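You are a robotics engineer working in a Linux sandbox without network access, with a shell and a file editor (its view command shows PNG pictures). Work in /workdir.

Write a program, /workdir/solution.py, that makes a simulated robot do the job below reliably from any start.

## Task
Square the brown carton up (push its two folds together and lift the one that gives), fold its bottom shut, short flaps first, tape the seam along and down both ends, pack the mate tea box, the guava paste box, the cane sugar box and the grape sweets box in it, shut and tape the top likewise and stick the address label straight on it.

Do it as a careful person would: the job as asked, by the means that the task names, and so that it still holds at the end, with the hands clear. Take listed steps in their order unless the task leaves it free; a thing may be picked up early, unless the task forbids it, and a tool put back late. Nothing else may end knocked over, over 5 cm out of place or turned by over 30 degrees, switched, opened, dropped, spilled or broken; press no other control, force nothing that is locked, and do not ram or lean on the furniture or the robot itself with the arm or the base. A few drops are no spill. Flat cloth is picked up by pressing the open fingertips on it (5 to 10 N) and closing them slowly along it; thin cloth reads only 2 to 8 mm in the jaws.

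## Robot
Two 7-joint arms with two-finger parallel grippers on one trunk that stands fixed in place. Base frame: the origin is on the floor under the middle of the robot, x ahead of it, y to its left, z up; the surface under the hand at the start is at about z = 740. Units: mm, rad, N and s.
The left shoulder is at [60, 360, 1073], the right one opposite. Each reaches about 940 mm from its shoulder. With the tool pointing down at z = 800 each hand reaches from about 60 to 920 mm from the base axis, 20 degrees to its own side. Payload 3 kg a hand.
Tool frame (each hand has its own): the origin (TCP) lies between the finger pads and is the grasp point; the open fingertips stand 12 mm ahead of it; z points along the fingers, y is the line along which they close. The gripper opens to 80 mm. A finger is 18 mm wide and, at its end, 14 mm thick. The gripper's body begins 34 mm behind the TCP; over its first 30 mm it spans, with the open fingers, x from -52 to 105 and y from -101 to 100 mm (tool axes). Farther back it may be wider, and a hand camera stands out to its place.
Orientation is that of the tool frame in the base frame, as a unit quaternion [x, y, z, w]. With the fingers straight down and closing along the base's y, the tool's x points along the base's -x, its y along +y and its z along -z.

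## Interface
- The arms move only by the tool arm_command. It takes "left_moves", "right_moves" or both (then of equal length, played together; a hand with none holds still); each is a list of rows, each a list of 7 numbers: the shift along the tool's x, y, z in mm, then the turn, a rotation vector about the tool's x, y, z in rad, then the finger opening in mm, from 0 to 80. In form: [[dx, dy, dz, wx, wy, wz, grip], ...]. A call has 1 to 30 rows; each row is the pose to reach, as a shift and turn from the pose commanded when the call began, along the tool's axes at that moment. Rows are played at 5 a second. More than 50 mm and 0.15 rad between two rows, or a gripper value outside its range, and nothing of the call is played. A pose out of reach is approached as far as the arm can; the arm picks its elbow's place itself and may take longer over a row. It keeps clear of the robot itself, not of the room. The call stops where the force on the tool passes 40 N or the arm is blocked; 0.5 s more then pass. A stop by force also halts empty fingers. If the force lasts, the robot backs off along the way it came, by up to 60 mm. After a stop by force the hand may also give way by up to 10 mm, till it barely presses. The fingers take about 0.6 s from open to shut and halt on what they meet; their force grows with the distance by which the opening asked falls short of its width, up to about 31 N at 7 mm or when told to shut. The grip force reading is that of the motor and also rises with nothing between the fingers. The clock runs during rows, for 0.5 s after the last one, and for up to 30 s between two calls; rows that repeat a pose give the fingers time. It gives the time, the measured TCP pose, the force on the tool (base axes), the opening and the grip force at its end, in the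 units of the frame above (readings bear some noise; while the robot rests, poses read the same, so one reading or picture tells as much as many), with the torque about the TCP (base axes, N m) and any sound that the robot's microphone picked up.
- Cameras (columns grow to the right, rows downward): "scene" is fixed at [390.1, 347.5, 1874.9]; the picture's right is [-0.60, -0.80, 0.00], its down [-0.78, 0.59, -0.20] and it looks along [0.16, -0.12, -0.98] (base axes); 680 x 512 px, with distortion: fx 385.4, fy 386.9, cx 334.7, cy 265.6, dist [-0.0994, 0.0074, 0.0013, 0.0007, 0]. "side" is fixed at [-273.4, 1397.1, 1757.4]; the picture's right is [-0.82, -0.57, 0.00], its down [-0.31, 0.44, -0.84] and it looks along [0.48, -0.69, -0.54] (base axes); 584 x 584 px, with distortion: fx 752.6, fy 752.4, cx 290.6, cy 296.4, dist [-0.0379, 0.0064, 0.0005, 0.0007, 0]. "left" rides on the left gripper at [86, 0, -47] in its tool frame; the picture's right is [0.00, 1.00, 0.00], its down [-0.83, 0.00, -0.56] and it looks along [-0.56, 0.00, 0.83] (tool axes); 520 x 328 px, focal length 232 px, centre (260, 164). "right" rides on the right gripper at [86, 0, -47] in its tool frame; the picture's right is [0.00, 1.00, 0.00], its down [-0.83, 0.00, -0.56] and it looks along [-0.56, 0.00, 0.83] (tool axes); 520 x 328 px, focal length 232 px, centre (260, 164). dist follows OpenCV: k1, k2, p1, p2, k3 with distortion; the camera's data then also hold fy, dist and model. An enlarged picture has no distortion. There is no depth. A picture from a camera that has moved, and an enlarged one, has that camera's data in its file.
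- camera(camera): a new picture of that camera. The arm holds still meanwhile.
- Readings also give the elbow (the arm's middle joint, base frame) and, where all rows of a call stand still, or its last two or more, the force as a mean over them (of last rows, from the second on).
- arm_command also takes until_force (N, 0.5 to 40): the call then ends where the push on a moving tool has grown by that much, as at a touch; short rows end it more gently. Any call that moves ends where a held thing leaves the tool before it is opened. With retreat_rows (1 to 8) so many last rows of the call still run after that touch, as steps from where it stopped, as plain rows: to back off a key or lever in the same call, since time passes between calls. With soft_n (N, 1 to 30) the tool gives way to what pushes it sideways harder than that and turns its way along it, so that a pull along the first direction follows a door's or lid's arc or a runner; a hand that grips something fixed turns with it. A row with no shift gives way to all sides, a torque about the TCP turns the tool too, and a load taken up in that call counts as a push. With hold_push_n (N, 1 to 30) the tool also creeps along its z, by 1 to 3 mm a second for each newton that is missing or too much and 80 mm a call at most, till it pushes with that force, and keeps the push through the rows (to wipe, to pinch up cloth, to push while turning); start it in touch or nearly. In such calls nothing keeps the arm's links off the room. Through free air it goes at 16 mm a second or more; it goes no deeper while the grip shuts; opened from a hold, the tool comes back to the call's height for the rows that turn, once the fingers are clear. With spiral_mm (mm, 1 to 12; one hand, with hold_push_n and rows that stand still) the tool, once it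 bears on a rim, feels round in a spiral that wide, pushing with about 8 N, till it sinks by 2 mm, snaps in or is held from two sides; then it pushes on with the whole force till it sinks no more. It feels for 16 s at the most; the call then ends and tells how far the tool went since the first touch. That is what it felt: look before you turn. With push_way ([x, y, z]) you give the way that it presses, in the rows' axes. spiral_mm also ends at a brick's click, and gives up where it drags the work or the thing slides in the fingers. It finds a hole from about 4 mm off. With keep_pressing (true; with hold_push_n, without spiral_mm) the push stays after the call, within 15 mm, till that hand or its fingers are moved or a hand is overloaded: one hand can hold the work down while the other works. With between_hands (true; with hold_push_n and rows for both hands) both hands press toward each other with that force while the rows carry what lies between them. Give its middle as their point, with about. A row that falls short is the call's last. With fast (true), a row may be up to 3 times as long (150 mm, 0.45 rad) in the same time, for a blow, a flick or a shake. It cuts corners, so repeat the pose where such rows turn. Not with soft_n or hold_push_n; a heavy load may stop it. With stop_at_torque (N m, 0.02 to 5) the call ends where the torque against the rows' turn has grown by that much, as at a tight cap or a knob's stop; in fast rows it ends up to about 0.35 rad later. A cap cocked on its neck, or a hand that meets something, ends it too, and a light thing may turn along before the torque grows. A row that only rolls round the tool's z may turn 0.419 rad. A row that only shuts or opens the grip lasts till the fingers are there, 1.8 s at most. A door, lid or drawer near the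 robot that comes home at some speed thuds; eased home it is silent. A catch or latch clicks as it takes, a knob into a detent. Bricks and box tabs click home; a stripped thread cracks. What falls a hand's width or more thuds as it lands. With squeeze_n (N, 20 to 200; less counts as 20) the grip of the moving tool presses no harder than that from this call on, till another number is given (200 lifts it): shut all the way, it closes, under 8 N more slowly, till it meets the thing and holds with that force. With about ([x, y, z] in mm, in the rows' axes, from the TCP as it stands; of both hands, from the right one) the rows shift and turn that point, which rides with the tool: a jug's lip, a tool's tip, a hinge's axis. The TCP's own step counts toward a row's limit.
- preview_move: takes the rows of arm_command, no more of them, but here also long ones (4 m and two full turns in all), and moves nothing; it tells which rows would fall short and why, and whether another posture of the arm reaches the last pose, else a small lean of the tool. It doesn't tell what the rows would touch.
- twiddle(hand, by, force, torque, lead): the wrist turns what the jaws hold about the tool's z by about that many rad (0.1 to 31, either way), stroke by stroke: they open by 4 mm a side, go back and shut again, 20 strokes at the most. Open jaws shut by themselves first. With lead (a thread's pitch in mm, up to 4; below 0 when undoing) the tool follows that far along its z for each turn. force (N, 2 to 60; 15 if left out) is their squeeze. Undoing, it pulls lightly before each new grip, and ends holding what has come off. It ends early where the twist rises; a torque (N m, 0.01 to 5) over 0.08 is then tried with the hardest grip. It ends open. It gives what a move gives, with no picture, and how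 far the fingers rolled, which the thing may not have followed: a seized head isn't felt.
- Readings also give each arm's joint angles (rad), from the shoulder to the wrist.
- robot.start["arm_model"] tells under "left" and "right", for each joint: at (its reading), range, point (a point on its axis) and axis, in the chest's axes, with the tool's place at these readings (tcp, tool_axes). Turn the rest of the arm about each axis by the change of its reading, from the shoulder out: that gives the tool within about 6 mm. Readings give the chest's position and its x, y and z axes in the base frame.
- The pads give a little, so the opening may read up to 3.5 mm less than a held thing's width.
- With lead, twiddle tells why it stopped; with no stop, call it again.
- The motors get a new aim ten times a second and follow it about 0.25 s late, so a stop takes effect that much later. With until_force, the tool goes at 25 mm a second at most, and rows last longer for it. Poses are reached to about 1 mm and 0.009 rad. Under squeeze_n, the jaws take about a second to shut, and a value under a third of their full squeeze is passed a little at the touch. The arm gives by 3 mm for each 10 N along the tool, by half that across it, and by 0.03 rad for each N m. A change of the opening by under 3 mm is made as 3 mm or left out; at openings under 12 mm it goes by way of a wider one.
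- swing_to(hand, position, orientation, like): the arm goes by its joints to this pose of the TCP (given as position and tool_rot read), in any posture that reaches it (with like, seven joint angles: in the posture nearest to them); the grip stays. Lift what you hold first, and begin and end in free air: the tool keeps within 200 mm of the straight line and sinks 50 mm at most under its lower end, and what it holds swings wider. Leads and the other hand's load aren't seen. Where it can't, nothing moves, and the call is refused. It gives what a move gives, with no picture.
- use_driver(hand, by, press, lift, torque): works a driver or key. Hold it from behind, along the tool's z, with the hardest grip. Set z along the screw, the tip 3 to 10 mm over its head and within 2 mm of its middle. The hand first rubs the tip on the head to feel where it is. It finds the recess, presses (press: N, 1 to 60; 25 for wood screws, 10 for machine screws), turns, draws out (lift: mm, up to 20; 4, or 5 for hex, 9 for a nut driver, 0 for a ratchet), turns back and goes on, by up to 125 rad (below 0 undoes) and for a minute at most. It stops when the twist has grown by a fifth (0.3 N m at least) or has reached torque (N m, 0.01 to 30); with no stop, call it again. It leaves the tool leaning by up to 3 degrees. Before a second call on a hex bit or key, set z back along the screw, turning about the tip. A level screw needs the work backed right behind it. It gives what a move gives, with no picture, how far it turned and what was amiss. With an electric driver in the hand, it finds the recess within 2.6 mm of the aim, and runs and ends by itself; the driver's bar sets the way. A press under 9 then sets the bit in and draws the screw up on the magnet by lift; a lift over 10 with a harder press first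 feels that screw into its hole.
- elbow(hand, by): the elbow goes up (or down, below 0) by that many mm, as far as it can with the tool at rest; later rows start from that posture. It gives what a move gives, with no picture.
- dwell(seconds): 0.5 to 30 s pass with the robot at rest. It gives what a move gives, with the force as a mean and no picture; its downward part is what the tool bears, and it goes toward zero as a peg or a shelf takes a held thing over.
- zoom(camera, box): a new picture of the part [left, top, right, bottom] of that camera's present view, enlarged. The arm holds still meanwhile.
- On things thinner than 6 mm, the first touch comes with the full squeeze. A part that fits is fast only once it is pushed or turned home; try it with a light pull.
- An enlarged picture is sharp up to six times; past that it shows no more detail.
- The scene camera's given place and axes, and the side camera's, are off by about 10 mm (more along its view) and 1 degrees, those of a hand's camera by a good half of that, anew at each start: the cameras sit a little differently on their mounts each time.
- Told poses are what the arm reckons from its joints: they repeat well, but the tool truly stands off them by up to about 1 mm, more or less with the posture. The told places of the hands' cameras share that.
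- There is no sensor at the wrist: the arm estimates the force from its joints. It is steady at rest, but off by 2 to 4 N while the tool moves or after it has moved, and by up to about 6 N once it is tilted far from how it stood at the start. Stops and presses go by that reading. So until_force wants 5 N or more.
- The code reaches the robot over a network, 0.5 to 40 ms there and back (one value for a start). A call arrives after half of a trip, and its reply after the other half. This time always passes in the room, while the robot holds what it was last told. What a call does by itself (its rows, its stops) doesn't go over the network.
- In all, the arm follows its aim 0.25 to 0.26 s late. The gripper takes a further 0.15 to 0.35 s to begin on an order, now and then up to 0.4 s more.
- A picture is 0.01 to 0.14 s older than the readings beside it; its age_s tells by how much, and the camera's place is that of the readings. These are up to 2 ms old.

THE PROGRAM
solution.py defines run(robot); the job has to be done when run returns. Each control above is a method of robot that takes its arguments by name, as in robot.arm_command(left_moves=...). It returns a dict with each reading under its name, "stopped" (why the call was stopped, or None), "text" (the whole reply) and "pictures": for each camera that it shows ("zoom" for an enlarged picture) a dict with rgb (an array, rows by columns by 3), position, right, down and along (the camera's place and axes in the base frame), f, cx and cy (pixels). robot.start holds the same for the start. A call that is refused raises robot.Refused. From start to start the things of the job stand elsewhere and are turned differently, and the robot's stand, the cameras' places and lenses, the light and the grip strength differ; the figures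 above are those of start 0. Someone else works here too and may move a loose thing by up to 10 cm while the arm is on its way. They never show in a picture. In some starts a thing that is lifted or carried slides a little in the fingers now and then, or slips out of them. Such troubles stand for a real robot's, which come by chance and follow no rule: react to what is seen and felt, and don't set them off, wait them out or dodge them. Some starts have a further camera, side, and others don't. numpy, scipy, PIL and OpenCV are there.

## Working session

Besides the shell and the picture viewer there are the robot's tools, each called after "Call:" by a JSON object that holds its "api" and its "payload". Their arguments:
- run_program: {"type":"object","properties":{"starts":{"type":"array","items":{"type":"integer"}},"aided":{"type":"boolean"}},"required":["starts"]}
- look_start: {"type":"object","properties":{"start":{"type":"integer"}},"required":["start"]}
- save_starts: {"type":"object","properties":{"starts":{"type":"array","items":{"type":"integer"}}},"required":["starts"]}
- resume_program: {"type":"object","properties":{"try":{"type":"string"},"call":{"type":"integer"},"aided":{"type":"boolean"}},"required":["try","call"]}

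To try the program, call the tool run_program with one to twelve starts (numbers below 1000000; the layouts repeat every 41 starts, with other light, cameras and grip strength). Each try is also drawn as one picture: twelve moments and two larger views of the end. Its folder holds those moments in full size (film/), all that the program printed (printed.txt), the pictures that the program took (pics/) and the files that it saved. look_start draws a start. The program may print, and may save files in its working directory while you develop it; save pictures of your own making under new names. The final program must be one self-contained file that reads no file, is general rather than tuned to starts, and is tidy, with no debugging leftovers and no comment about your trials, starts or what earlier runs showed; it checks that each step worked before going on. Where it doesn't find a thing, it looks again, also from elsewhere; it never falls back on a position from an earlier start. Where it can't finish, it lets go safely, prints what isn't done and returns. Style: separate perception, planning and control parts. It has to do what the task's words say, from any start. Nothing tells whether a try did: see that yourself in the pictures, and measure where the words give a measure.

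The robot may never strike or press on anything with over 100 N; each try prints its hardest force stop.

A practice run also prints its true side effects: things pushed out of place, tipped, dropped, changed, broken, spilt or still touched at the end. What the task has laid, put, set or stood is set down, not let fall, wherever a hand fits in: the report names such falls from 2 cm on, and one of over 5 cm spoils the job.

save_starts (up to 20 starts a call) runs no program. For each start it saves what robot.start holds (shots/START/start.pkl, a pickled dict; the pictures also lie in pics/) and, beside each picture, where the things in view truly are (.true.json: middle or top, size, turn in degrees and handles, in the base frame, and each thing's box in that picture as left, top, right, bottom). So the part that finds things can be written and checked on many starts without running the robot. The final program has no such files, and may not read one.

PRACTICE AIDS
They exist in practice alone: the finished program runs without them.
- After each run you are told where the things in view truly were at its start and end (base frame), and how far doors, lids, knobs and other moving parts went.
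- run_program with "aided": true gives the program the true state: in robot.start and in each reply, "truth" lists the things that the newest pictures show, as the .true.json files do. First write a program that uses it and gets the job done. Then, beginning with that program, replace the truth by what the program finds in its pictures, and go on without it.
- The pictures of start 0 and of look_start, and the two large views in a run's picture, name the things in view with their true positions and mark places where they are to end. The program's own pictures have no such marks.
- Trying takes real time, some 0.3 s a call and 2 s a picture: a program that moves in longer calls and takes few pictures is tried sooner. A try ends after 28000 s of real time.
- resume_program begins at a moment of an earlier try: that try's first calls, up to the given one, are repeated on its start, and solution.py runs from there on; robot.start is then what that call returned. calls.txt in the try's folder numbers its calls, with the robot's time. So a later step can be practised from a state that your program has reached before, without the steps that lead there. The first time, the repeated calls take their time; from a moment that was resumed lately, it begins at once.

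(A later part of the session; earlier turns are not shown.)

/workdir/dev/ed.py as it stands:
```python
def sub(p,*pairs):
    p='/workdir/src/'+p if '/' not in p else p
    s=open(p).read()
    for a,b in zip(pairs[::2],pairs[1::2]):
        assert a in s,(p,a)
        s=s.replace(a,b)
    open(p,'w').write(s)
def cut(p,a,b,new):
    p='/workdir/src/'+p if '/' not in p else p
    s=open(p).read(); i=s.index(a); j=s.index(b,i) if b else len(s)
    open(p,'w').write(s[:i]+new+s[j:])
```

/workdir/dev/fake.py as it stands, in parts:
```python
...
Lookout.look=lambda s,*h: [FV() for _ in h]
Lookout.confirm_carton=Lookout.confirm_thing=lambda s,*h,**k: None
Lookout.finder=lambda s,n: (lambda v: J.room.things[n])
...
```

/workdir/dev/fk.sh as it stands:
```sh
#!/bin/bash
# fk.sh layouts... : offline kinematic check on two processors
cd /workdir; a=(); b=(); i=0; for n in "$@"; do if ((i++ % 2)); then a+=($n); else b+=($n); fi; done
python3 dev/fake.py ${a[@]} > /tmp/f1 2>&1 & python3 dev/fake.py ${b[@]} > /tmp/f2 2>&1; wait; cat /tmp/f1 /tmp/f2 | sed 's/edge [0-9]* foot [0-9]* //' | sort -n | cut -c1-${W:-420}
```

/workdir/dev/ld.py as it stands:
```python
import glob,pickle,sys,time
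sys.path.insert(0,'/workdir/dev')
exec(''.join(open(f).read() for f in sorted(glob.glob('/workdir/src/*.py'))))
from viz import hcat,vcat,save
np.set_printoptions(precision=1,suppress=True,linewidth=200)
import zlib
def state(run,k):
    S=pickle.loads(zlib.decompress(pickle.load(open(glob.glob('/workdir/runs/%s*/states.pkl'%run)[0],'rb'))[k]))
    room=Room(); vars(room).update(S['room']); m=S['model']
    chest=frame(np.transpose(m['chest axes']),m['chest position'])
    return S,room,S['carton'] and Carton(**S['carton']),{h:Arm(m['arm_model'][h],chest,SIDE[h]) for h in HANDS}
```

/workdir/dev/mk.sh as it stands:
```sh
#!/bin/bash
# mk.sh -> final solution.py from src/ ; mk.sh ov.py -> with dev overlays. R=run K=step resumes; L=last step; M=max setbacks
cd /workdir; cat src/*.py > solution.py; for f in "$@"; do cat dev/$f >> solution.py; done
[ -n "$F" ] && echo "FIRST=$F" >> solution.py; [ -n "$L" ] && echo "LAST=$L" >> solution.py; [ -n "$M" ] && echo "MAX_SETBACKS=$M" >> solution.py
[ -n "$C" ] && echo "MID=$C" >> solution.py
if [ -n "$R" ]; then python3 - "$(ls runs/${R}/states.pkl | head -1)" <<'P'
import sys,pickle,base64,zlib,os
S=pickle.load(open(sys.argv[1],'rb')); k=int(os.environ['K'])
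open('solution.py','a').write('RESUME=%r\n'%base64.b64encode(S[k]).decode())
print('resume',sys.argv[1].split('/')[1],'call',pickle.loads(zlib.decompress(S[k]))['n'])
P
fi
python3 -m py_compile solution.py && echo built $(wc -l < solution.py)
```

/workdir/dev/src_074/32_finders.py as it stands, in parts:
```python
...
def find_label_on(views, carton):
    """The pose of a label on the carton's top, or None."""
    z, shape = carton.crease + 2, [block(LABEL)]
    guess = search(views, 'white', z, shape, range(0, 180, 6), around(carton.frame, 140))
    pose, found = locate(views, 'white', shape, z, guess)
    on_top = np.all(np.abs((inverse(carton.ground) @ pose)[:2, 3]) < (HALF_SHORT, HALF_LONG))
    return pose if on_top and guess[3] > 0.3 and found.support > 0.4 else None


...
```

```bash
cd /workdir && python3 - <<'E'
exec(open('dev/ed.py').read())
sub('dev/fake.py',"Lookout.confirm_carton=","Lookout.still_there=lambda s,*a: False\nLookout.confirm_carton=")
E
G=20 dev/fk.sh 17 24 19 0; M=2 R=075_start19 K=16 dev/mk.sh ov.py
```

```text
0 spot [575.  30.] t756 sw8 cpu24 [tapbot:r j5 0.0] [stilab:swing with load 0.0]
17 spot [575.  30.] t747 sw5 cpu24 [squ:l gap 1.0] [tapbot:r j5 0.0] [stilab:swing with load 0.0]
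19 spot [575. -15.] t760 sw4 cpu26 [tapbot:r j5 0.0]
24 spot [575.  30.] t767 sw6 cpu27 [tapbot:r j5 0.0] [taptop:r j5 0.0] [stilab:swing with load 0.0]
resume 075_start19 call 519
built 2493
```

Call:
{"api": "resume_program", "payload": {"try": "075_start19", "call": 519, "aided": true}}

```text
start 19: the program ran to its end; ended at 917 s after 56 calls; force stops 0; side effects: none; picture: runs/078_start19/film.png
truly, at the start (base frame, mm): brown carton middle [661.0, 43.0, 742.0], turned -72.0 degrees; mate tea box middle [535.0, 243.0, 759.0], turned -3.0 degrees; brown carton inside top [610.0, 26.0, 818.0], turned -72.0 degrees; guava paste box middle [512.0, 332.0, 757.0], turned -10.0 degrees; cane sugar box middle [747.0, 223.0, 755.0], turned 165.0 degrees; grape sweets box middle [706.0, 342.0, 756.0], turned 4.0 degrees; address label middle [504.0, -484.0, 815.0], turned -90.0 degrees; table football ball middle [642.0, 430.0, 763.0], turned 161.0 degrees; small wooden dish middle [647.0, 434.0, 754.0], turned -113.0 degrees; brown carton back bottom flap middle [615.0, -130.0, 751.0], turned to 0.0 degrees (shut 90.0, open 0.0); brown carton right bottom flap middle [630.0, -162.0, 744.0], turned to -0.0 degrees (shut 90.0, open 0.0); brown carton back wall middle [709.0, -99.0, 751.0], turned to 178.0 degrees (shut 90.0, open 0.0); red tape gun middle [726.0, -286.0, 769.0], turned 14.0 degrees; brown carton right wall middle [720.0, -132.0, 744.0], turned to 2.0 degrees (shut 90.0, open 0.0); brown carton front bottom flap middle [568.0, 12.0, 742.0], turned to 0.0 degrees (shut 90.0, open 0.0); brown carton left bottom flap middle [560.0, 47.0, 748.0], turned to 0.0 degrees (shut 90.0, open 0.0)
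truly, at the end (base frame, mm): brown carton middle [648.0, -26.0, 802.0], turned -94.0 degrees; address label middle [540.0, -8.0, 865.0], turned -5.0 degrees; label feeder middle [530.0, -484.0, 777.0], turned -90.0 degrees; table football ball middle [642.0, 430.0, 763.0], turned 161.0 degrees
truly, parts that move: brown carton back bottom flap turns from 90 (shut) to 0 (open) degrees: 0 at the start, 0 to 0 on the way, 0 at the end; brown carton right bottom flap turns from 90 (shut) to 0 (open) degrees: -0 at the start, -0 to -0 on the way, -0 at the end; brown carton back wall turns from 90 (shut) to 0 (open) degrees: 178 at the start, 88.8 to 178 on the way, 88.8 at the end; brown carton right wall turns from 90 (shut) to 0 (open) degrees: 2 at the start, 2 to 91.2 on the way, 91.2 at the end; brown carton front bottom flap turns from 90 (shut) to 0 (open) degrees: 0 at the start, 0 to 0 on the way, 0 at the end; brown carton left bottom flap turns from 90 (shut) to 0 (open) degrees: 0 at the start, 0 to 0 on the way, 0 at the end; brown carton left top flap turns from 90 (shut) to 0 (open) degrees: 94.7 at the start, 94.2 to 94.7 on the way, 94.2 at the end; brown carton back top flap turns from 90 (shut) to 0 (open) degrees: 90.5 at the start, 90.5 to 90.5 on the way, 90.5 at the end
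Done.
```

```bash
cd /workdir && grep -v "cam \|sync" runs/078_start19/log.txt | sed -E "s/ t90.*rt=[0-9]+//" | cut -c1-200 | head -48
```

```text
== 16 sticking the label on (after call 520)
   locate white [438.9 -56.4  90.7] score 0.28 sup 0.47/126 mate tea box err[-112.1   35.6] 11.7
   find_label_on -> None
#522 825s look_from/travel R[ 500 -583 1130] F[ 0.2 -0.6  1.7] w80 q[ 0.5 -0.3 -0.8  2.2 -0.3  1.2 -1.8] | C[649 -24 802] y-94 
   locate white [ 501.9 -482.     0.4] score 0.86 sup 1.00/379 address label err[-2.1  2. ] 0.4
#525 828s park/travel L[ 439  569 1130] F[ 0.9 -1.9 -1.2] w80 q[-0.7 -0.4  0.2  2.3  0.1  1.2 -2.1] | C[649 -24 802] y-94 
#526 832s swing/swing swing_to R[ 416 -483  968] F[ 1.   1.2 -0.5] w80 q[ 0.5 -0.5 -0.6  2.8  1.9 -0.2 -0.6] | C[649 -24 802] y-94 
#527 834s peel_label/travel R[ 417 -482  968] F[0.1 1.  0.4] w30 q[ 0.5 -0.5 -0.6  2.8  1.9 -0.2 -0.6] | C[649 -24 802] y-94 
#528 835s peel_label/travel R[ 417 -483  868] F[-0.1  1.6  1.4] w30 q[ 0.  -0.1 -0.3  2.8  2.5  0.3 -1.1] | C[649 -24 802] y-94 
   locate white [ 502.2 -483.5    0.1] score 0.00 sup 0.92/680 address label err[-1.8  0.5] 0.1
#530 836s label/peel_label R[ 439 -482  840] F[-1.3  2.   1.9] w30 | C[649 -24 802] y-94 
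#531 839s label/peel_label R[ 460 -483  844] F[0.5 1.3 1.5] w30 | C[649 -24 802] y-94 
#532 841s peel_label/grip R[ 461 -483  845] F[1.1 0.4 4.8] w0 | C[649 -24 802] y-94 
#533 846s label/peel_label R[ 450 -483  979] F[-0.6  1.3  2. ] w0 | C[649 -24 802] y-94 
   locate white [ 500.4 -487.    12.9] score 0.00 sup 0.09/65 address label err[20.4 -3. ] 12.9
#535 848s travel/rise R[ 449 -482 1167] F[0.9 1.8 0.5] w0 | C[649 -24 802] y-94 
#537 851s lay_label/travel R[ 528 -132 1167] F[0.6 0.8 1.6] w0 q[ 0.2 -0.3  0.1  2.2  0.8  1.1  0. ] | C[649 -24 802] y-94 
#538 852s lay_label/travel R[ 529 -132 1063] F[-0.4  2.   0.6] w0 q[ 0.2 -0.1  0.1  2.4  0.9  0.9 -0.2] | C[649 -24 802] y-94 
#540 855s lay_label/travel L[ 579   79 1130] F[-3.1 -2.7 -2.6] w72 q[-0.2  0.   0.6  2.   0.7  1.1 -1.7] | C[649 -24 802] y-94 
#541 857s lay_label/travel L[579  79 932] F[-1.4 -2.9 -2.5] w72 q[-0.2  0.3  0.6  2.2  0.8  0.7 -1.9] | C[649 -24 802] y-94 
#542 861s label/lay_label R[539  -9 972] F[0.4 0.8 1.8] w0 | C[649 -24 802] y-94 
#543 866s label/lay_label R[535 -50 898] F[1.  3.1 1.4] w0 | C[648 -26 802] y-94 
#544 869s label/lay_label L[576  29 886] F[-0.8 -1.8 -3.8] w72 | C[648 -26 802] y-94 
#545 871s label/lay_label L[576  30 880] F[-4.6 -1.2 22.6] w72 | C[648 -26 802] y-94 
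#546 872s lay_label/grip R[535 -50 898] F[0.3 0.4 0.8] w20 | C[648 -26 802] y-94 
#547 875s label/lay_label R[531 -95 899] F[0.4 2.  1.4] w20 | C[648 -26 802] y-94 
#548 876s label/lay_label R[531 -95 949] F[-0.1  0.7  1.1] w20 | C[648 -26 802] y-94 
#549 878s lay_label/release_carton L[576  30 940] F[-2.1 -3.3 -4.5] w72 | C[648 -26 802] y-94 
#550 879s travel/rise L[ 575   30 1130] F[-0.6 -2.9 -5. ] w72 | C[648 -26 802] y-94 
#552 883s park/travel L[ 439  569 1130] F[ 0.7 -3.1 -1.3] w72 q[-0.7 -0.4  0.1  2.3  0.1  1.2 -2.1] | C[648 -26 802] y-94 
#553 885s travel/rise R[ 532  -95 1167] F[-0.1  1.1  1.4] w20 | C[648 -26 802] y-94 
#555 888s park/travel R[ 439 -570 1130] F[ 1.5 -0.1  0.9] w20 q[-0.1 -0.4 -0.4  2.3 -0.2  1.2 -1.9] | C[648 -26 802] y-94 
#557 891s look_from/travel L[ 551  174 1130] F[-1.4 -2.5  0.6] w80 q[-0.4 -0.1  0.8  2.   0.   1.2 -1.2] | C[648 -26 802] y-94 
   carton [570.  -17.7  -4.8] skew -0.4 [85.8 89.3 89.7 90.2] sup 0.86/408 moved [-0.7 -1.8 -0. ] err[-1.5  1.4  0.3] -0.8 | C[648 -26 802] y-94
   locate white [539.4  -7.3  85.1] score 0.88 sup 1.00/336 address label err[-0.6  0.7] 0.1
   find_label_on -> [539.4  -7.3  85.1]
#560 894s park/travel L[ 439  569 1130] F[-2.4 -1.  -0.9] w80 q[-0.6 -0.4  0.1  2.3  0.1  1.2 -2.1] | C[648 -26 802] y-94 
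#562 897s press_label/travel R[ 536  -45 1130] F[ 0.1  0.4 -0.3] w20 q[ 0.3  0.   0.3  1.9 -0.   1.2 -0.9] | C[648 -26 802] y-94 
#563 899s press_label/travel R[536 -45 905] F[ 0.6 -0.8  1. ] w20 q[ 0.3  0.3  0.3  2.1 -0.1  0.7 -0.8] | C[648 -26 802] y-94 
#564 902s label/press_label R[536 -45 890] F[ 2.1 -0.3  0. ] w20 | C[648 -26 802] y-94 
#565 906s label/press_label R[539  -7 890] F[-0.3  0.2  0.8] w20 | C[648 -26 802] y-94 
#566 909s label/press_label R[542  31 890] F[ 0.4  0.2 -0.1] w20 | C[648 -26 802] y-94 
#567 911s travel/rise L[ 439  570 1130] F[-0.2 -0.2 -2. ] w80 R[ 542   30 1130] F[0.7 0.5 0.8] w20 | C[648 -26 802] y-94 
#570 914s look_from/travel L[ 550  171 1130] F[-2.8 -0.3 -1.2] w80 q[-0.4 -0.1  0.8  2.   0.   1.2 -1.2] R[ 549 -208 1130] F[0.7 0.1 0.1] w80 q[ 0.2 -0.1  0.1  2.1 -0.1  1.2 -1.2] | C[648 -26 802] y-9
   carton [570.  -18.1  -4.7] skew -0.4 [86.4 89.6 89.7 90.4] sup 0.91/782 moved [-0.  -0.4  0.1] err[-1.5  1.1  0.3] -0.7 | C[648 -26 802] y-94
   locate white [539.1  -7.4  85. ] score 0.90 sup 1.00/672 address label err[-0.9  0.6] -0.0
   find_label_on -> [539.1  -7.4  85. ]
#575 917s park/travel L[ 439  570 1130] F[-0.3 -3.8 -0.4] w80 q[-0.6 -0.4  0.1  2.3  0.1  1.2 -2.1] R[ 439 -570 1129] F[0.1 0.8 1.6] w80 q[-0.1 -0.4 -0.4  2.3 -0.1  1.2 -1.9] | C[648 -26 802] y-94 
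```

```bash
cd /workdir && sed -i 's/around(carton.frame, 140))/around(carton.frame, 100))/' src/32_finders.py && grep -n "around(carton.frame" src/*.py && M=6 dev/mk.sh ov.py
```

```text
src/32_finders.py:42:        guess = search(views, colour, floor + size[2], [block(size)], range(0, 180, 6), around(carton.frame, 120))
src/32_finders.py:86:    guess = search(views, 'white', z, shape, range(0, 180, 6), around(carton.frame, 100))
built 2492
```

Call:
{"api": "run_program", "payload": {"starts": [58,65,26,31,39,40,28,29,30,32,33,34], "aided": true}}

```text
start 58: the program ran to its end; ended at 849 s after 518 calls; force stops 0; side effects: none; picture: runs/079_start58/film.png
truly, at the start (base frame, mm): brown carton middle [583.0, 137.0, 742.0], turned -69.0 degrees; mate tea box middle [472.0, 337.0, 759.0], turned -120.0 degrees; brown carton inside top [532.0, 117.0, 818.0], turned -69.0 degrees; guava paste box middle [569.0, 474.0, 757.0], turned -3.0 degrees; cane sugar box middle [706.0, 370.0, 755.0], turned -81.0 degrees; grape sweets box middle [587.0, 372.0, 756.0], turned -127.0 degrees; address label middle [547.0, -380.0, 815.0], turned -103.0 degrees; brown carton back bottom flap middle [546.0, -39.0, 751.0], turned to 0.0 degrees (shut 90.0, open 0.0); brown carton back wall middle [638.0, -3.0, 751.0], turned to 178.0 degrees (shut 90.0, open 0.0); red tape gun middle [699.0, -218.0, 769.0], turned -3.0 degrees; brown carton right top flap middle [739.0, -1.0, 744.0], turned to -0.0 degrees (shut 90.0, open 0.0); brown carton back top flap middle [730.0, 33.0, 751.0], turned to 0.0 degrees (shut 90.0, open 0.0); brown carton front bottom flap middle [491.0, 101.0, 742.0], turned to 0.0 degrees (shut 90.0, open 0.0); table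 football ball middle [498.0, 577.0, 763.0], turned -174.0 degrees; brown carton left bottom flap middle [482.0, 135.0, 748.0], turned to 0.0 degrees (shut 90.0, open 0.0); small wooden dish middle [501.0, 583.0, 754.0], turned -88.0 degrees
truly, at the end (base frame, mm): brown carton middle [653.0, 9.0, 802.0], turned -92.0 degrees; mate tea box middle [560.0, -68.0, 766.0], turned 173.0 degrees; brown carton inside top [576.0, 11.0, 748.0], turned -92.0 degrees; guava paste box middle [566.0, 16.0, 762.0], turned -1.0 degrees; cane sugar box middle [563.0, 7.0, 794.0], turned 179.0 degrees; grape sweets box middle [565.0, 6.0, 825.0], turned -2.0 degrees; address label middle [545.0, 14.0, 865.0], turned -2.0 degrees; table football ball middle [498.0, 577.0, 763.0], turned -174.0 degrees; small wooden dish middle [501.0, 583.0, 754.0], turned -88.0 degrees; label feeder middle [572.0, -386.0, 777.0], turned -103.0 degrees
truly, parts that move: brown carton back bottom flap turns from 90 (shut) to 0 (open) degrees: 0 at the start, -2.4 to 90.3 on the way, 90 at the end; brown carton back wall turns from 90 (shut) to 0 (open) degrees: 178 at the start, 45 to 178 on the way, 91.9 at the end; brown carton right top flap turns from 90 (shut) to 0 (open) degrees: -0 at the start, -0 to 148.9 on the way, 91 at the end; brown carton back top flap turns from 90 (shut) to 0 (open) degrees: 0 at the start, -93.1 to 90.4 on the way, 90.4 at the end; brown carton front bottom flap turns from 90 (shut) to 0 (open) degrees: 0 at the start, 0 to 90.4 on the way, 90 at the end; brown carton left bottom flap turns from 90 (shut) to 0 (open) degrees: 0 at the start, 0 to 151.3 on the way, 89.7 at the end; brown carton left wall turns from 90 (shut) to 0 (open) degrees: 2 at the start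, 2 to 135 on the way, 88.1 at the end; brown carton left top flap turns from 90 (shut) to 0 (open) degrees: 0 at the start, 0 to 155.7 on the way, 94.3 at the end
Done.

start 65: the program ran to its end; ended at 950 s after 597 calls; force stops 0; side effects: none; picture: runs/079_start65/film.png
truly, at the start (base frame, mm): brown carton middle [619.0, 142.0, 742.0], turned -99.0 degrees; mate tea box middle [457.0, 338.0, 759.0], turned 39.0 degrees; brown carton inside top [565.0, 151.0, 818.0], turned -99.0 degrees; guava paste box middle [495.0, 450.0, 757.0], turned -4.0 degrees; cane sugar box middle [722.0, 307.0, 755.0], turned 4.0 degrees; grape sweets box middle [687.0, 489.0, 756.0], turned -55.0 degrees; address label middle [565.0, -370.0, 815.0], turned -90.0 degrees; brown carton back bottom flap middle [498.0, 10.0, 751.0], turned to 0.0 degrees (shut 90.0, open 0.0); brown carton back wall middle [596.0, -6.0, 751.0], turned to 178.0 degrees (shut 90.0, open 0.0); table football ball middle [557.0, 554.0, 763.0], turned -176.0 degrees; red tape gun middle [614.0, -218.0, 769.0], turned 5.0 degrees; small wooden dish middle [560.0, 560.0, 754.0], turned -90.0 degrees; brown carton back top flap middle [693.0, -21.0, 751.0], turned to 0.0 degrees (shut 90.0, open 0.0); brown carton front bottom flap middle [522.0, 158.0, 742.0], turned to 0.0 degrees (shut 90.0, open 0.0); brown carton left bottom flap middle [531.0, 192.0, 748.0], turned to 0.0 degrees (shut 90.0, open 0.0); brown carton left wall middle [625.0, 177.0, 748.0], turned to 2.0 degrees (shut 90.0, open 0.0)
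truly, at the end (base frame, mm): brown carton middle [654.0, 24.0, 802.0], turned -89.0 degrees; mate tea box middle [566.0, -56.0, 766.0], turned -4.0 degrees; brown carton inside top [577.0, 22.0, 748.0], turned -89.0 degrees; guava paste box middle [565.0, 31.0, 762.0], turned 2.0 degrees; cane sugar box middle [566.0, 19.0, 794.0], turned -178.0 degrees; grape sweets box middle [565.0, 20.0, 825.0], turned -178.0 degrees; address label middle [548.0, 29.0, 865.0], turned 1.0 degrees; table football ball middle [557.0, 554.0, 763.0], turned -176.0 degrees; small wooden dish middle [560.0, 560.0, 754.0], turned -90.0 degrees; label feeder middle [591.0, -370.0, 777.0], turned -90.0 degrees
truly, parts that move: brown carton back bottom flap turns from 90 (shut) to 0 (open) degrees: 0 at the start, -2.6 to 90.4 on the way, 90 at the end; brown carton back wall turns from 90 (shut) to 0 (open) degrees: 178 at the start, 45 to 178 on the way, 90.3 at the end; brown carton back top flap turns from 90 (shut) to 0 (open) degrees: 0 at the start, -91.7 to 90.5 on the way, 90.4 at the end; brown carton front bottom flap turns from 90 (shut) to 0 (open) degrees: 0 at the start, -1.3 to 90.4 on the way, 90 at the end; brown carton left bottom flap turns from 90 (shut) to 0 (open) degrees: 0 at the start, 0 to 150.1 on the way, 89.7 at the end; brown carton left wall turns from 90 (shut) to 0 (open) degrees: 2 at the start, 2 to 135 on the way, 89.7 at the end; brown carton left top flap turns from 90 (shut) to 0 (open) degrees: 0 at the start, 0 to 154.2 on the way, 93.3 at the end; brown carton front top flap turns from 90 (shut) to 0 (open) degrees: 0 at the start, -92.1 to 90.4 on the way, 90.4 at the end
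taping the bottom: the gun seems to have been moved
packing the mate tea box: stopped in row 3 (left hand): the held thing left the tool; the commanded pose is now the measured one
Done.

start 26: the program ran to its end; ended at 596 s after 421 calls; force stops 0; side effects: parcel gun is still touched; picture: runs/079_start26/film.png
truly, at the start (base frame, mm): brown carton middle [672.0, 179.0, 742.0], turned -87.0 degrees; mate tea box middle [607.0, 358.0, 759.0], turned -169.0 degrees; brown carton inside top [617.0, 176.0, 818.0], turned -87.0 degrees; guava paste box middle [649.0, 453.0, 757.0], turned 163.0 degrees; cane sugar box middle [758.0, 339.0, 755.0], turned -6.0 degrees; grape sweets box middle [854.0, 493.0, 756.0], turned -62.0 degrees; address label middle [770.0, -413.0, 815.0], turned -73.0 degrees; brown carton left bottom flap middle [575.0, 208.0, 748.0], turned to 0.0 degrees (shut 90.0, open 0.0); brown carton right bottom flap middle [588.0, -11.0, 744.0], turned to -0.0 degrees (shut 90.0, open 0.0); brown carton back bottom flap middle [582.0, 23.0, 751.0], turned to 0.0 degrees (shut 90.0, open 0.0); table football ball middle [722.0, 569.0, 763.0], turned 166.0 degrees; brown carton left wall middle [670.0, 214.0, 748.0], turned to 2.0 degrees (shut 90.0, open 0.0); small wooden dish middle [726.0, 574.0, 754.0], turned -107.0 degrees; brown carton front bottom flap middle [573.0, 173.0, 742.0], turned to 0.0 degrees (shut 90.0, open 0.0); brown carton right wall middle [683.0, -6.0, 744.0], turned to 2.0 degrees (shut 90.0, open 0.0); brown carton back wall middle [681.0, 29.0, 751.0], turned to 178.0 degrees (shut 90.0, open 0.0)
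truly, at the end (base frame, mm): brown carton middle [577.0, 56.0, 876.0], turned -83.0 degrees; mate tea box middle [607.0, 358.0, 759.0], turned -169.0 degrees; brown carton inside top [654.0, 65.0, 931.0], turned -83.0 degrees; guava paste box middle [649.0, 453.0, 757.0], turned 163.0 degrees; cane sugar box middle [758.0, 339.0, 755.0], turned -6.0 degrees; grape sweets box middle [854.0, 493.0, 756.0], turned -62.0 degrees; address label middle [770.0, -413.0, 815.0], turned -73.0 degrees; red tape gun middle [630.0, -206.0, 1248.0], turned 5.0 degrees; brown carton right bottom flap middle [664.0, -12.0, 932.0], turned to 91.7 degrees (shut 90.0, open 0.0); brown carton front bottom flap middle [608.0, 59.0, 960.0], turned to 53.3 degrees (shut 90.0, open 0.0); brown carton back bottom flap middle [700.0, 63.0, 960.0], turned to 53.3 degrees (shut 90.0, open 0.0); brown carton right wall middle [667.0, -50.0, 876.0], turned to 87.4 degrees (shut 90.0, open 0.0)
truly, parts that move: brown carton left bottom flap turns from 90 (shut) to 0 (open) degrees: 0 at the start, 0 to 150 on the way, 90.5 at the end; brown carton right bottom flap turns from 90 (shut) to 0 (open) degrees: -0 at the start, -0 to 151.9 on the way, 91.7 at the end; brown carton back bottom flap turns from 90 (shut) to 0 (open) degrees: 0 at the start, -2.5 to 90.3 on the way, 53.3 at the end; brown carton left wall turns from 90 (shut) to 0 (open) degrees: 2 at the start, 2 to 135 on the way, 87.4 at the end; brown carton front bottom flap turns from 90 (shut) to 0 (open) degrees: 0 at the start, 0 to 90.3 on the way, 53.3 at the end; brown carton right wall turns from 90 (shut) to 0 (open) degrees: 2 at the start, 2 to 135 on the way, 87.4 at the end; brown carton back wall turns from 90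 (shut) to 0 (open) degrees: 178 at the start, 45 to 178 on the way, 92.6 at the end; brown carton left top flap turns from 90 (shut) to 0 (open) degrees: 0 at the start, 0 to 0 on the way, 0 at the end
taping the bottom: the work is out of the right arm's reach
taping the bottom: the work is out of the right arm's reach
taping the bottom: the work is out of the right arm's reach
taping the bottom: the work is out of the right arm's reach
taping the bottom: the work is out of the right arm's reach
taping the bottom: the work is out of the right arm's reach

start 31: the program ran to its end; ended at 587 s after 421 calls; force stops 0; side effects: parcel gun is still touched; picture: runs/079_start31/film.png
truly, at the start (base frame, mm): brown carton middle [683.0, 110.0, 742.0], turned -93.0 degrees; mate tea box middle [605.0, 299.0, 759.0], turned 127.0 degrees; brown carton inside top [628.0, 113.0, 818.0], turned -93.0 degrees; guava paste box middle [648.0, 408.0, 757.0], turned 10.0 degrees; cane sugar box middle [795.0, 307.0, 755.0], turned -145.0 degrees; grape sweets box middle [876.0, 426.0, 756.0], turned -45.0 degrees; address label middle [685.0, -471.0, 815.0], turned -78.0 degrees; brown carton back bottom flap middle [577.0, -35.0, 751.0], turned to 0.0 degrees (shut 90.0, open 0.0); brown carton back wall middle [676.0, -40.0, 751.0], turned to 178.0 degrees (shut 90.0, open 0.0); brown carton front bottom flap middle [584.0, 115.0, 742.0], turned to 0.0 degrees (shut 90.0, open 0.0); brown carton back top flap middle [774.0, -44.0, 751.0], turned to 0.0 degrees (shut 90.0, open 0.0); brown carton left bottom flap middle [590.0, 150.0, 748.0], turned to 0.0 degrees (shut 90.0, open 0.0); brown carton left wall middle [685.0, 145.0, 748.0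], turned to 2.0 degrees (shut 90.0, open 0.0); red tape gun middle [822.0, -234.0, 769.0], turned 6.0 degrees; brown carton front top flap middle [782.0, 105.0, 742.0], turned to 0.0 degrees (shut 90.0, open 0.0)
truly, at the end (base frame, mm): brown carton middle [580.0, 55.0, 876.0], turned -84.0 degrees; mate tea box middle [605.0, 299.0, 759.0], turned 127.0 degrees; brown carton inside top [656.0, 64.0, 931.0], turned -84.0 degrees; guava paste box middle [648.0, 408.0, 757.0], turned 10.0 degrees; cane sugar box middle [795.0, 307.0, 755.0], turned -145.0 degrees; grape sweets box middle [876.0, 426.0, 756.0], turned -45.0 degrees; address label middle [685.0, -471.0, 815.0], turned -78.0 degrees; red tape gun middle [629.0, -371.0, 1265.0], turned 21.0 degrees
truly, parts that move: brown carton back bottom flap turns from 90 (shut) to 0 (open) degrees: 0 at the start, -2.5 to 90.3 on the way, 53.3 at the end; brown carton back wall turns from 90 (shut) to 0 (open) degrees: 178 at the start, 45 to 178 on the way, 92.6 at the end; brown carton front bottom flap turns from 90 (shut) to 0 (open) degrees: 0 at the start, 0 to 90.4 on the way, 53.3 at the end; brown carton back top flap turns from 90 (shut) to 0 (open) degrees: 0 at the start, 0 to 1.8 on the way, 1.8 at the end; brown carton left bottom flap turns from 90 (shut) to 0 (open) degrees: 0 at the start, 0 to 151.9 on the way, 91.7 at the end; brown carton left wall turns from 90 (shut) to 0 (open) degrees: 2 at the start, 2 to 135 on the way, 87.4 at the end; brown carton front top flap turns from 90 (shut) to 0 (open) degrees: 0 at the start, 0 to 1.6 on the way, 0 at the end; brown carton left top flap turns from 90 (shut) to 0 (open) degrees: 0 at the start, 0 to 0 on the way, 0 at the end
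taping the bottom: the work is out of the right arm's reach
taping the bottom: the work is out of the right arm's reach
taping the bottom: the work is out of the right arm's reach
taping the bottom: the work is out of the right arm's reach
taping the bottom: stopped in row 11 (right hand): the held thing left the tool; the commanded pose is now the measured one
taping the bottom: the work is out of the right arm's reach

start 39: the program ran to its end; ended at 897 s after 556 calls; force stops 0; side effects: none; picture: runs/079_start39/film.png
truly, at the start (base frame, mm): brown carton middle [733.0, 35.0, 742.0], turned -94.0 degrees; mate tea box middle [595.0, 216.0, 759.0], turned -17.0 degrees; brown carton inside top [679.0, 39.0, 818.0], turned -94.0 degrees; guava paste box middle [633.0, 339.0, 757.0], turned 96.0 degrees; cane sugar box middle [760.0, 280.0, 755.0], turned -158.0 degrees; grape sweets box middle [836.0, 390.0, 756.0], turned 126.0 degrees; address label middle [735.0, -493.0, 815.0], turned -97.0 degrees; table football ball middle [697.0, 462.0, 763.0], turned 145.0 degrees; small wooden dish middle [703.0, 465.0, 754.0], turned -129.0 degrees; red tape gun middle [710.0, -330.0, 769.0], turned 0.0 degrees; brown carton back bottom flap middle [624.0, -107.0, 751.0], turned to 0.0 degrees (shut 90.0, open 0.0); brown carton back wall middle [722.0, -114.0, 751.0], turned to 178.0 degrees (shut 90.0, open 0.0); brown carton left bottom flap middle [641.0, 77.0, 748.0], turned to 0.0 degrees (shut 90.0, open 0.0); brown carton back top flap middle [821.0, -121.0, 751.0], turned to 0.0 degrees (shut 90.0, open 0.0); brown carton front bottom flap middle [635.0, 43.0, 742.0], turned to 0.0 degrees (shut 90.0, open 0.0); brown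 carton left wall middle [736.0, 70.0, 748.0], turned to 2.0 degrees (shut 90.0, open 0.0)
truly, at the end (base frame, mm): brown carton middle [682.0, -30.0, 802.0], turned -94.0 degrees; mate tea box middle [589.0, -105.0, 766.0], turned -5.0 degrees; guava paste box middle [593.0, -15.0, 762.0], turned -4.0 degrees; cane sugar box middle [593.0, -26.0, 794.0], turned -4.0 degrees; grape sweets box middle [590.0, -26.0, 825.0], turned -3.0 degrees; address label middle [572.0, -18.0, 865.0], turned -4.0 degrees
truly, parts that move: brown carton back bottom flap turns from 90 (shut) to 0 (open) degrees: 0 at the start, -2.3 to 90.4 on the way, 90 at the end; brown carton back wall turns from 90 (shut) to 0 (open) degrees: 178 at the start, 45 to 178 on the way, 90.2 at the end; brown carton left bottom flap turns from 90 (shut) to 0 (open) degrees: 0 at the start, 0 to 153.2 on the way, 89.7 at the end; brown carton back top flap turns from 90 (shut) to 0 (open) degrees: 0 at the start, -92.2 to 90.5 on the way, 90.4 at the end; brown carton front bottom flap turns from 90 (shut) to 0 (open) degrees: 0 at the start, 0 to 90.5 on the way, 90 at the end; brown carton left wall turns from 90 (shut) to 0 (open) degrees: 2 at the start, 2 to 135 on the way, 89.8 at the end; brown carton right bottom flap turns from 90 (shut) to 0 (open) degrees: -0 at the start, -0 to 150.7 on the way, 89.7 at the end; brown carton right wall turns from 90 (shut) to 0 (open) degrees: 2 at the start, 2 to 135 on the way, 89.8 at the end
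packing the mate tea box: stopped in row 8 (left hand): the held thing left the tool; the commanded pose is now the measured one
Done.

start 40: the program ran to its end; ended at 609 s after 439 calls; force stops 0; side effects: parcel gun is still touched; picture: runs/079_start40/film.png
truly, at the start (base frame, mm): brown carton middle [725.0, 105.0, 742.0], turned -90.0 degrees; mate tea box middle [672.0, 318.0, 759.0], turned 41.0 degrees; brown carton inside top [670.0, 105.0, 818.0], turned -90.0 degrees; guava paste box middle [687.0, 415.0, 757.0], turned 1.0 degrees; cane sugar box middle [795.0, 282.0, 755.0], turned 112.0 degrees; grape sweets box middle [825.0, 442.0, 756.0], turned -100.0 degrees; address label middle [644.0, -431.0, 815.0], turned -100.0 degrees; brown carton back bottom flap middle [626.0, -45.0, 751.0], turned to 0.0 degrees (shut 90.0, open 0.0); brown carton left bottom flap middle [630.0, 140.0, 748.0], turned to 0.0 degrees (shut 90.0, open 0.0); brown carton back wall middle [725.0, -45.0, 751.0], turned to 178.0 degrees (shut 90.0, open 0.0); brown carton front bottom flap middle [626.0, 105.0, 742.0], turned to 0.0 degrees (shut 90.0, open 0.0); table football ball middle [709.0, 538.0, 763.0], turned -172.0 degrees; brown carton left wall middle [725.0, 140.0, 748.0], turned to 2.0 degrees (shut 90.0, open 0.0); small wooden dish middle [712.0, 544.0, 754.0], turned -86.0 degrees; red tape gun middle [783.0, -218.0, 769.0], turned 5.0 degrees; brown carton back top flap middle [824.0, -45.0, 751.0], turned to 0.0 degrees (shut 90.0, open 0.0)
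truly, at the end (base frame, mm): brown carton middle [578.0, 55.0, 876.0], turned -83.0 degrees; mate tea box middle [672.0, 318.0, 759.0], turned 41.0 degrees; brown carton inside top [654.0, 64.0, 931.0], turned -83.0 degrees; guava paste box middle [687.0, 415.0, 757.0], turned 1.0 degrees; cane sugar box middle [795.0, 282.0, 755.0], turned 112.0 degrees; grape sweets box middle [825.0, 442.0, 756.0], turned -100.0 degrees; address label middle [644.0, -431.0, 815.0], turned -100.0 degrees; red tape gun middle [619.0, -253.0, 1226.0], turned 5.0 degrees; brown carton right bottom flap middle [664.0, -12.0, 932.0], turned to 91.4 degrees (shut 90.0, open 0.0); brown carton right wall middle [667.0, -50.0, 876.0], turned to 87.4 degrees (shut 90.0, open 0.0); brown carton front bottom flap middle [608.0, 59.0, 960.0], turned to 53.3 degrees (shut 90.0, open 0.0)
truly, parts that move: brown carton back bottom flap turns from 90 (shut) to 0 (open) degrees: 0 at the start, -2.4 to 90.3 on the way, 53.3 at the end; brown carton left bottom flap turns from 90 (shut) to 0 (open) degrees: 0 at the start, 0 to 151.2 on the way, 91.2 at the end; brown carton back wall turns from 90 (shut) to 0 (open) degrees: 178 at the start, 45 to 178 on the way, 92.6 at the end; brown carton front bottom flap turns from 90 (shut) to 0 (open) degrees: 0 at the start, 0 to 90.3 on the way, 53.3 at the end; brown carton left wall turns from 90 (shut) to 0 (open) degrees: 2 at the start, 2 to 135 on the way, 87.4 at the end; brown carton back top flap turns from 90 (shut) to 0 (open) degrees: 0 at the start, 0 to 1.2 on the way, 0.9 at the end; brown carton right bottom flap turns from 90 (shut) to 0 (open) degrees: -0 at the start, -0 to 151.4 on the way, 91.4 at the end; brown carton right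 wall turns from 90 (shut) to 0 (open) degrees: 2 at the start, 2 to 135 on the way, 87.4 at the end
taping the bottom: the work is out of the right arm's reach
taping the bottom: the work is out of the right arm's reach
taping the bottom: the work is out of the right arm's reach
taping the bottom: the work is out of the right arm's reach
taping the bottom: the work is out of the right arm's reach
taping the bottom: the work is out of the right arm's reach

start 28: the program ran to its end; ended at 418 s after 288 calls; force stops 1, the hardest at 40 N; side effects: parcel gun is still touched; picture: runs/079_start28/film.png
truly, at the start (base frame, mm): brown carton middle [572.0, -12.0, 742.0], turned -85.0 degrees; mate tea box middle [570.0, 199.0, 759.0], turned -157.0 degrees; brown carton inside top [518.0, -17.0, 818.0], turned -85.0 degrees; guava paste box middle [552.0, 308.0, 757.0], turned -156.0 degrees; cane sugar box middle [733.0, 213.0, 755.0], turned 69.0 degrees; grape sweets box middle [864.0, 249.0, 756.0], turned -95.0 degrees; address label middle [595.0, -565.0, 815.0], turned -100.0 degrees; brown carton back wall middle [586.0, -161.0, 751.0], turned to 178.0 degrees (shut 90.0, open 0.0); brown carton right wall middle [590.0, -196.0, 744.0], turned to 2.0 degrees (shut 90.0, open 0.0); brown carton back bottom flap middle [488.0, -171.0, 751.0], turned to 0.0 degrees (shut 90.0, open 0.0); brown carton right bottom flap middle [495.0, -205.0, 744.0], turned to -0.0 degrees (shut 90.0, open 0.0); brown carton back top flap middle [685.0, -152.0, 751.0], turned to 0.0 degrees (shut 90.0, open 0.0); red tape gun middle [664.0, -332.0, 769.0], turned 6.0 degrees; table football ball middle [692.0, 376.0, 763.0], turned 176.0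 degrees; brown carton left wall middle [569.0, 23.0, 748.0], turned to 2.0 degrees (shut 90.0, open 0.0); small wooden dish middle [696.0, 381.0, 754.0], turned -98.0 degrees
truly, at the end (base frame, mm): brown carton middle [500.0, -30.0, 876.0], turned -100.0 degrees; mate tea box middle [570.0, 199.0, 759.0], turned -157.0 degrees; brown carton inside top [575.0, -43.0, 931.0], turned -100.0 degrees; guava paste box middle [552.0, 308.0, 757.0], turned -156.0 degrees; cane sugar box middle [733.0, 213.0, 755.0], turned 69.0 degrees; grape sweets box middle [864.0, 249.0, 756.0], turned -95.0 degrees; address label middle [595.0, -565.0, 815.0], turned -100.0 degrees; red tape gun middle [519.0, -330.0, 1080.0], turned 80.0 degrees; brown carton right bottom flap middle [563.0, -117.0, 932.0], turned to 91.3 degrees (shut 90.0, open 0.0); brown carton right wall middle [556.0, -155.0, 876.0], turned to 89.2 degrees (shut 90.0, open 0.0); brown carton front bottom flap middle [530.0, -36.0, 960.0], turned to 53.3 degrees (shut 90.0, open 0.0); brown carton back bottom flap middle [621.0, -53.0, 960.0], turned to 53.3 degrees (shut 90.0, open 0.0); brown carton right top flap middle [556.0, -154.0, 782.0], turned to 0.0 degrees (shut 90.0, open 0.0); brown carton back wall middle [651.0, -58.0, 876.0], turned to 90.8 degrees (shut 90.0, open 0.0); brown carton left bottom flap middle [587.0, 29.0, 930.0], turned to 94.7 degrees (shut 90.0, open 0.0); label feeder middle [620.0, -570.0, 777.0], turned -100.0 degrees
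truly, parts that move: brown carton back wall turns from 90 (shut) to 0 (open) degrees: 178 at the start, 45 to 178 on the way, 90.8 at the end; brown carton right wall turns from 90 (shut) to 0 (open) degrees: 2 at the start, 2 to 135 on the way, 89.2 at the end; brown carton back bottom flap turns from 90 (shut) to 0 (open) degrees: 0 at the start, -2.2 to 90.4 on the way, 53.3 at the end; brown carton right bottom flap turns from 90 (shut) to 0 (open) degrees: -0 at the start, -0 to 150.2 on the way, 91.3 at the end; brown carton back top flap turns from 90 (shut) to 0 (open) degrees: 0 at the start, 0 to 0.9 on the way, 0.8 at the end; brown carton left wall turns from 90 (shut) to 0 (open) degrees: 2 at the start, 2 to 135 on the way, 89.2 at the end; brown carton left top flap turns from 90 (shut) to 0 (open) degrees: 0 at the start, 0 to 0 on the way, 0 at the end; brown carton left bottom flap turns from 90 (shut) to 0 (open) degrees: 0 at the start, 0 to 155.7 on the way, 94.7 at the end
squaring the carton: the carton seems to have been moved
shutting the bottom: the carton seems to have been moved
shutting the bottom: the carton seems to have been moved
shutting the bottom: the carton seems to have been moved
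taping the bottom: the gun seems to have been moved
taping the bottom: the tape gun has shifted in the fingers

start 29: the program ran to its end; ended at 611 s after 428 calls; force stops 0; side effects: parcel left top is still touched; picture: runs/079_start29/film.png
truly, at the start (base frame, mm): brown carton middle [668.0, 25.0, 742.0], turned -89.0 degrees; mate tea box middle [591.0, 247.0, 759.0], turned 34.0 degrees; brown carton inside top [613.0, 24.0, 818.0], turned -89.0 degrees; guava paste box middle [543.0, 362.0, 757.0], turned 153.0 degrees; cane sugar box middle [723.0, 267.0, 755.0], turned 118.0 degrees; grape sweets box middle [808.0, 394.0, 756.0], turned -78.0 degrees; address label middle [577.0, -478.0, 815.0], turned -95.0 degrees; brown carton back bottom flap middle [571.0, -126.0, 751.0], turned to 0.0 degrees (shut 90.0, open 0.0); brown carton right bottom flap middle [575.0, -161.0, 744.0], turned to -0.0 degrees (shut 90.0, open 0.0); brown carton back wall middle [670.0, -125.0, 751.0], turned to 178.0 degrees (shut 90.0, open 0.0); brown carton front bottom flap middle [569.0, 24.0, 742.0], turned to 0.0 degrees (shut 90.0, open 0.0); brown carton right wall middle [670.0, -160.0, 744.0], turned to 2.0 degrees (shut 90.0, open 0.0); brown carton left bottom flap middle [572.0, 59.0, 748.0], turned to 0.0 degrees (shut 90.0, open 0.0); brown carton left wall middle [667.0, 60.0, 748.0], turned to 2.0 degrees (shut 90.0, open 0.0); table football ball middle [697.0, 446.0, 763.0], turned 177.0 degrees; brown carton back top flap middle [768.0, -124.0, 751.0], turned to 0.0 degrees (shut 90.0, open 0.0)
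truly, at the end (base frame, mm): brown carton middle [651.0, 10.0, 802.0], turned -91.0 degrees; mate tea box middle [561.0, -66.0, 766.0], turned -4.0 degrees; brown carton inside top [575.0, 12.0, 748.0], turned -91.0 degrees; guava paste box middle [563.0, 21.0, 763.0], turned 179.0 degrees; cane sugar box middle [723.0, 267.0, 755.0], turned 118.0 degrees; grape sweets box middle [808.0, 394.0, 756.0], turned -78.0 degrees; address label middle [577.0, -478.0, 815.0], turned -95.0 degrees; table football ball middle [697.0, 446.0, 763.0], turned 177.0 degrees; small wooden dish middle [701.0, 452.0, 754.0], turned -96.0 degrees; brown carton left wall middle [577.0, 123.0, 802.0], turned to 89.7 degrees (shut 90.0, open 0.0); brown carton left top flap middle [577.0, 121.0, 897.0], turned to 3.1 degrees (shut 90.0, open 0.0); brown carton left bottom flap middle [576.0, 85.0, 746.0], turned to 89.9 degrees (shut 90.0, open 0.0); brown carton right top flap middle [572.0, -100.0, 897.0], turned to -0.0 degrees (shut 90.0, open 0.0); brown carton front top flap middle [682.0, 9.0, 886.0], turned to -53.3 degrees (shut 90.0, open 0.0); brown carton front bottom flap middle [613.0, 11.0, 742.0], turned to 90.2 degrees (shut 90.0, open 0.0); brown carton back bottom flap middle [536.0, 12.0, 742.0], turned to 90.2 degrees (shut 90.0, open 0.0)
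truly, parts that move: brown carton back bottom flap turns from 90 (shut) to 0 (open) degrees: 0 at the start, -2.4 to 90.4 on the way, 90.2 at the end; brown carton right bottom flap turns from 90 (shut) to 0 (open) degrees: -0 at the start, -0 to 152.1 on the way, 89.9 at the end; brown carton back wall turns from 90 (shut) to 0 (open) degrees: 178 at the start, 45 to 178 on the way, 90.3 at the end; brown carton front bottom flap turns from 90 (shut) to 0 (open) degrees: 0 at the start, 0 to 90.5 on the way, 90.2 at the end; brown carton right wall turns from 90 (shut) to 0 (open) degrees: 2 at the start, 2 to 135 on the way, 89.7 at the end; brown carton left bottom flap turns from 90 (shut) to 0 (open) degrees: 0 at the start, 0 to 150 on the way, 89.9 at the end; brown carton left wall turns from 90 (shut) to 0 (open) degrees: 2 at the start, 2 to 135 on the way, 89.7 at the end; brown carton back top flap turns from 90 (shut) to 0 (open) degrees: 0 at the start, -92.6 to 1.4 on the way, -54 at the end
squaring the carton: the left hand fell short of its aim
squaring the carton: the left hand fell short of its aim
packing the mate tea box: the mate tea box seems to have been moved
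packing the cane sugar box: the fingers do not get round the cane sugar box
packing the cane sugar box: the fingers do not get round the cane sugar box
packing the cane sugar box: the fingers do not get round the cane sugar box

start 30: the program ran to its end; ended at 864 s after 528 calls; force stops 0; side effects: none; picture: runs/079_start30/film.png
truly, at the start (base frame, mm): brown carton middle [575.0, 155.0, 742.0], turned -90.0 degrees; mate tea box middle [457.0, 531.0, 759.0], turned 168.0 degrees; brown carton inside top [520.0, 155.0, 818.0], turned -90.0 degrees; guava paste box middle [527.0, 352.0, 757.0], turned -123.0 degrees; cane sugar box middle [633.0, 335.0, 755.0], turned 73.0 degrees; grape sweets box middle [729.0, 348.0, 756.0], turned 99.0 degrees; address label middle [565.0, -370.0, 815.0], turned -90.0 degrees; table football ball middle [557.0, 554.0, 763.0], turned -176.0 degrees; small wooden dish middle [560.0, 560.0, 754.0], turned -90.0 degrees; brown carton back wall middle [575.0, 5.0, 751.0], turned to 178.0 degrees (shut 90.0, open 0.0); brown carton back bottom flap middle [476.0, 5.0, 751.0], turned to 0.0 degrees (shut 90.0, open 0.0); brown carton back top flap middle [674.0, 5.0, 751.0], turned to 0.0 degrees (shut 90.0, open 0.0); brown carton front bottom flap middle [476.0, 155.0, 742.0], turned to 0.0 degrees (shut 90.0, open 0.0); brown carton left wall middle [575.0, 190.0, 748.0], turned to 2.0 degrees (shut 90.0, open 0.0); brown carton left bottom flap middle [480.0, 190.0, 748.0], turned to 0.0 degrees (shut 90.0, open 0.0); red tape gun middle [614.0, -218.0, 769.0], turned 5.0 degrees
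truly, at the end (base frame, mm): brown carton middle [652.0, 29.0, 802.0], turned -89.0 degrees; mate tea box middle [567.0, -52.0, 766.0], turned 179.0 degrees; brown carton inside top [575.0, 28.0, 748.0], turned -89.0 degrees; guava paste box middle [563.0, 35.0, 762.0], turned -179.0 degrees; cane sugar box middle [564.0, 23.0, 794.0], turned -179.0 degrees; grape sweets box middle [564.0, 23.0, 825.0], turned 2.0 degrees; address label middle [544.0, 31.0, 865.0], turned 1.0 degrees; table football ball middle [557.0, 554.0, 763.0], turned -176.0 degrees; small wooden dish middle [560.0, 560.0, 754.0], turned -90.0 degrees; label feeder middle [591.0, -370.0, 777.0], turned -90.0 degrees
truly, parts that move: brown carton back wall turns from 90 (shut) to 0 (open) degrees: 178 at the start, 45 to 178 on the way, 91.3 at the end; brown carton back bottom flap turns from 90 (shut) to 0 (open) degrees: 0 at the start, -2.4 to 90.4 on the way, 90 at the end; brown carton back top flap turns from 90 (shut) to 0 (open) degrees: 0 at the start, -93.8 to 90.5 on the way, 90.4 at the end; brown carton front bottom flap turns from 90 (shut) to 0 (open) degrees: 0 at the start, 0 to 90.4 on the way, 90 at the end; brown carton left wall turns from 90 (shut) to 0 (open) degrees: 2 at the start, 2 to 135 on the way, 88.7 at the end; brown carton left bottom flap turns from 90 (shut) to 0 (open) degrees: 0 at the start, 0 to 151 on the way, 89.7 at the end; brown carton left top flap turns from 90 (shut) to 0 (open) degrees: 0 at the start, 0 to 150.6 on the way, 91.5 at the end; brown carton front top flap turns from 90 (shut) to 0 (open) degrees: 0 at the start, -92.4 to 90.4 on the way, 90.3 at the end
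Done.

start 32: the program ran to its end; ended at 869 s after 532 calls; force stops 0; side effects: none; picture: runs/079_start32/film.png
truly, at the start (base frame, mm): brown carton middle [649.0, 178.0, 742.0], turned -90.0 degrees; mate tea box middle [561.0, 360.0, 759.0], turned -96.0 degrees; brown carton inside top [595.0, 179.0, 818.0], turned -90.0 degrees; guava paste box middle [606.0, 466.0, 757.0], turned -12.0 degrees; cane sugar box middle [721.0, 358.0, 755.0], turned 128.0 degrees; grape sweets box middle [842.0, 407.0, 756.0], turned -109.0 degrees; address label middle [687.0, -409.0, 815.0], turned -74.0 degrees; brown carton left bottom flap middle [555.0, 214.0, 748.0], turned to 0.0 degrees (shut 90.0, open 0.0); brown carton front bottom flap middle [550.0, 179.0, 742.0], turned to 0.0 degrees (shut 90.0, open 0.0); brown carton back bottom flap middle [549.0, 29.0, 751.0], turned to 0.0 degrees (shut 90.0, open 0.0); brown carton right bottom flap middle [553.0, -6.0, 744.0], turned to -0.0 degrees (shut 90.0, open 0.0); brown carton left wall middle [649.0, 214.0, 748.0], turned to 2.0 degrees (shut 90.0, open 0.0); table football ball middle [592.0, 569.0, 763.0], turned -159.0 degrees; small wooden dish middle [593.0, 575.0, 754.0], turned -73.0 degrees; brown carton back wall middle [648.0, 29.0, 751.0], turned to 178.0 degrees (shut 90.0, open 0.0); brown carton right wall middle [648.0, -7.0, 744.0], turned to 2.0 degrees (shut 90.0, open 0.0)
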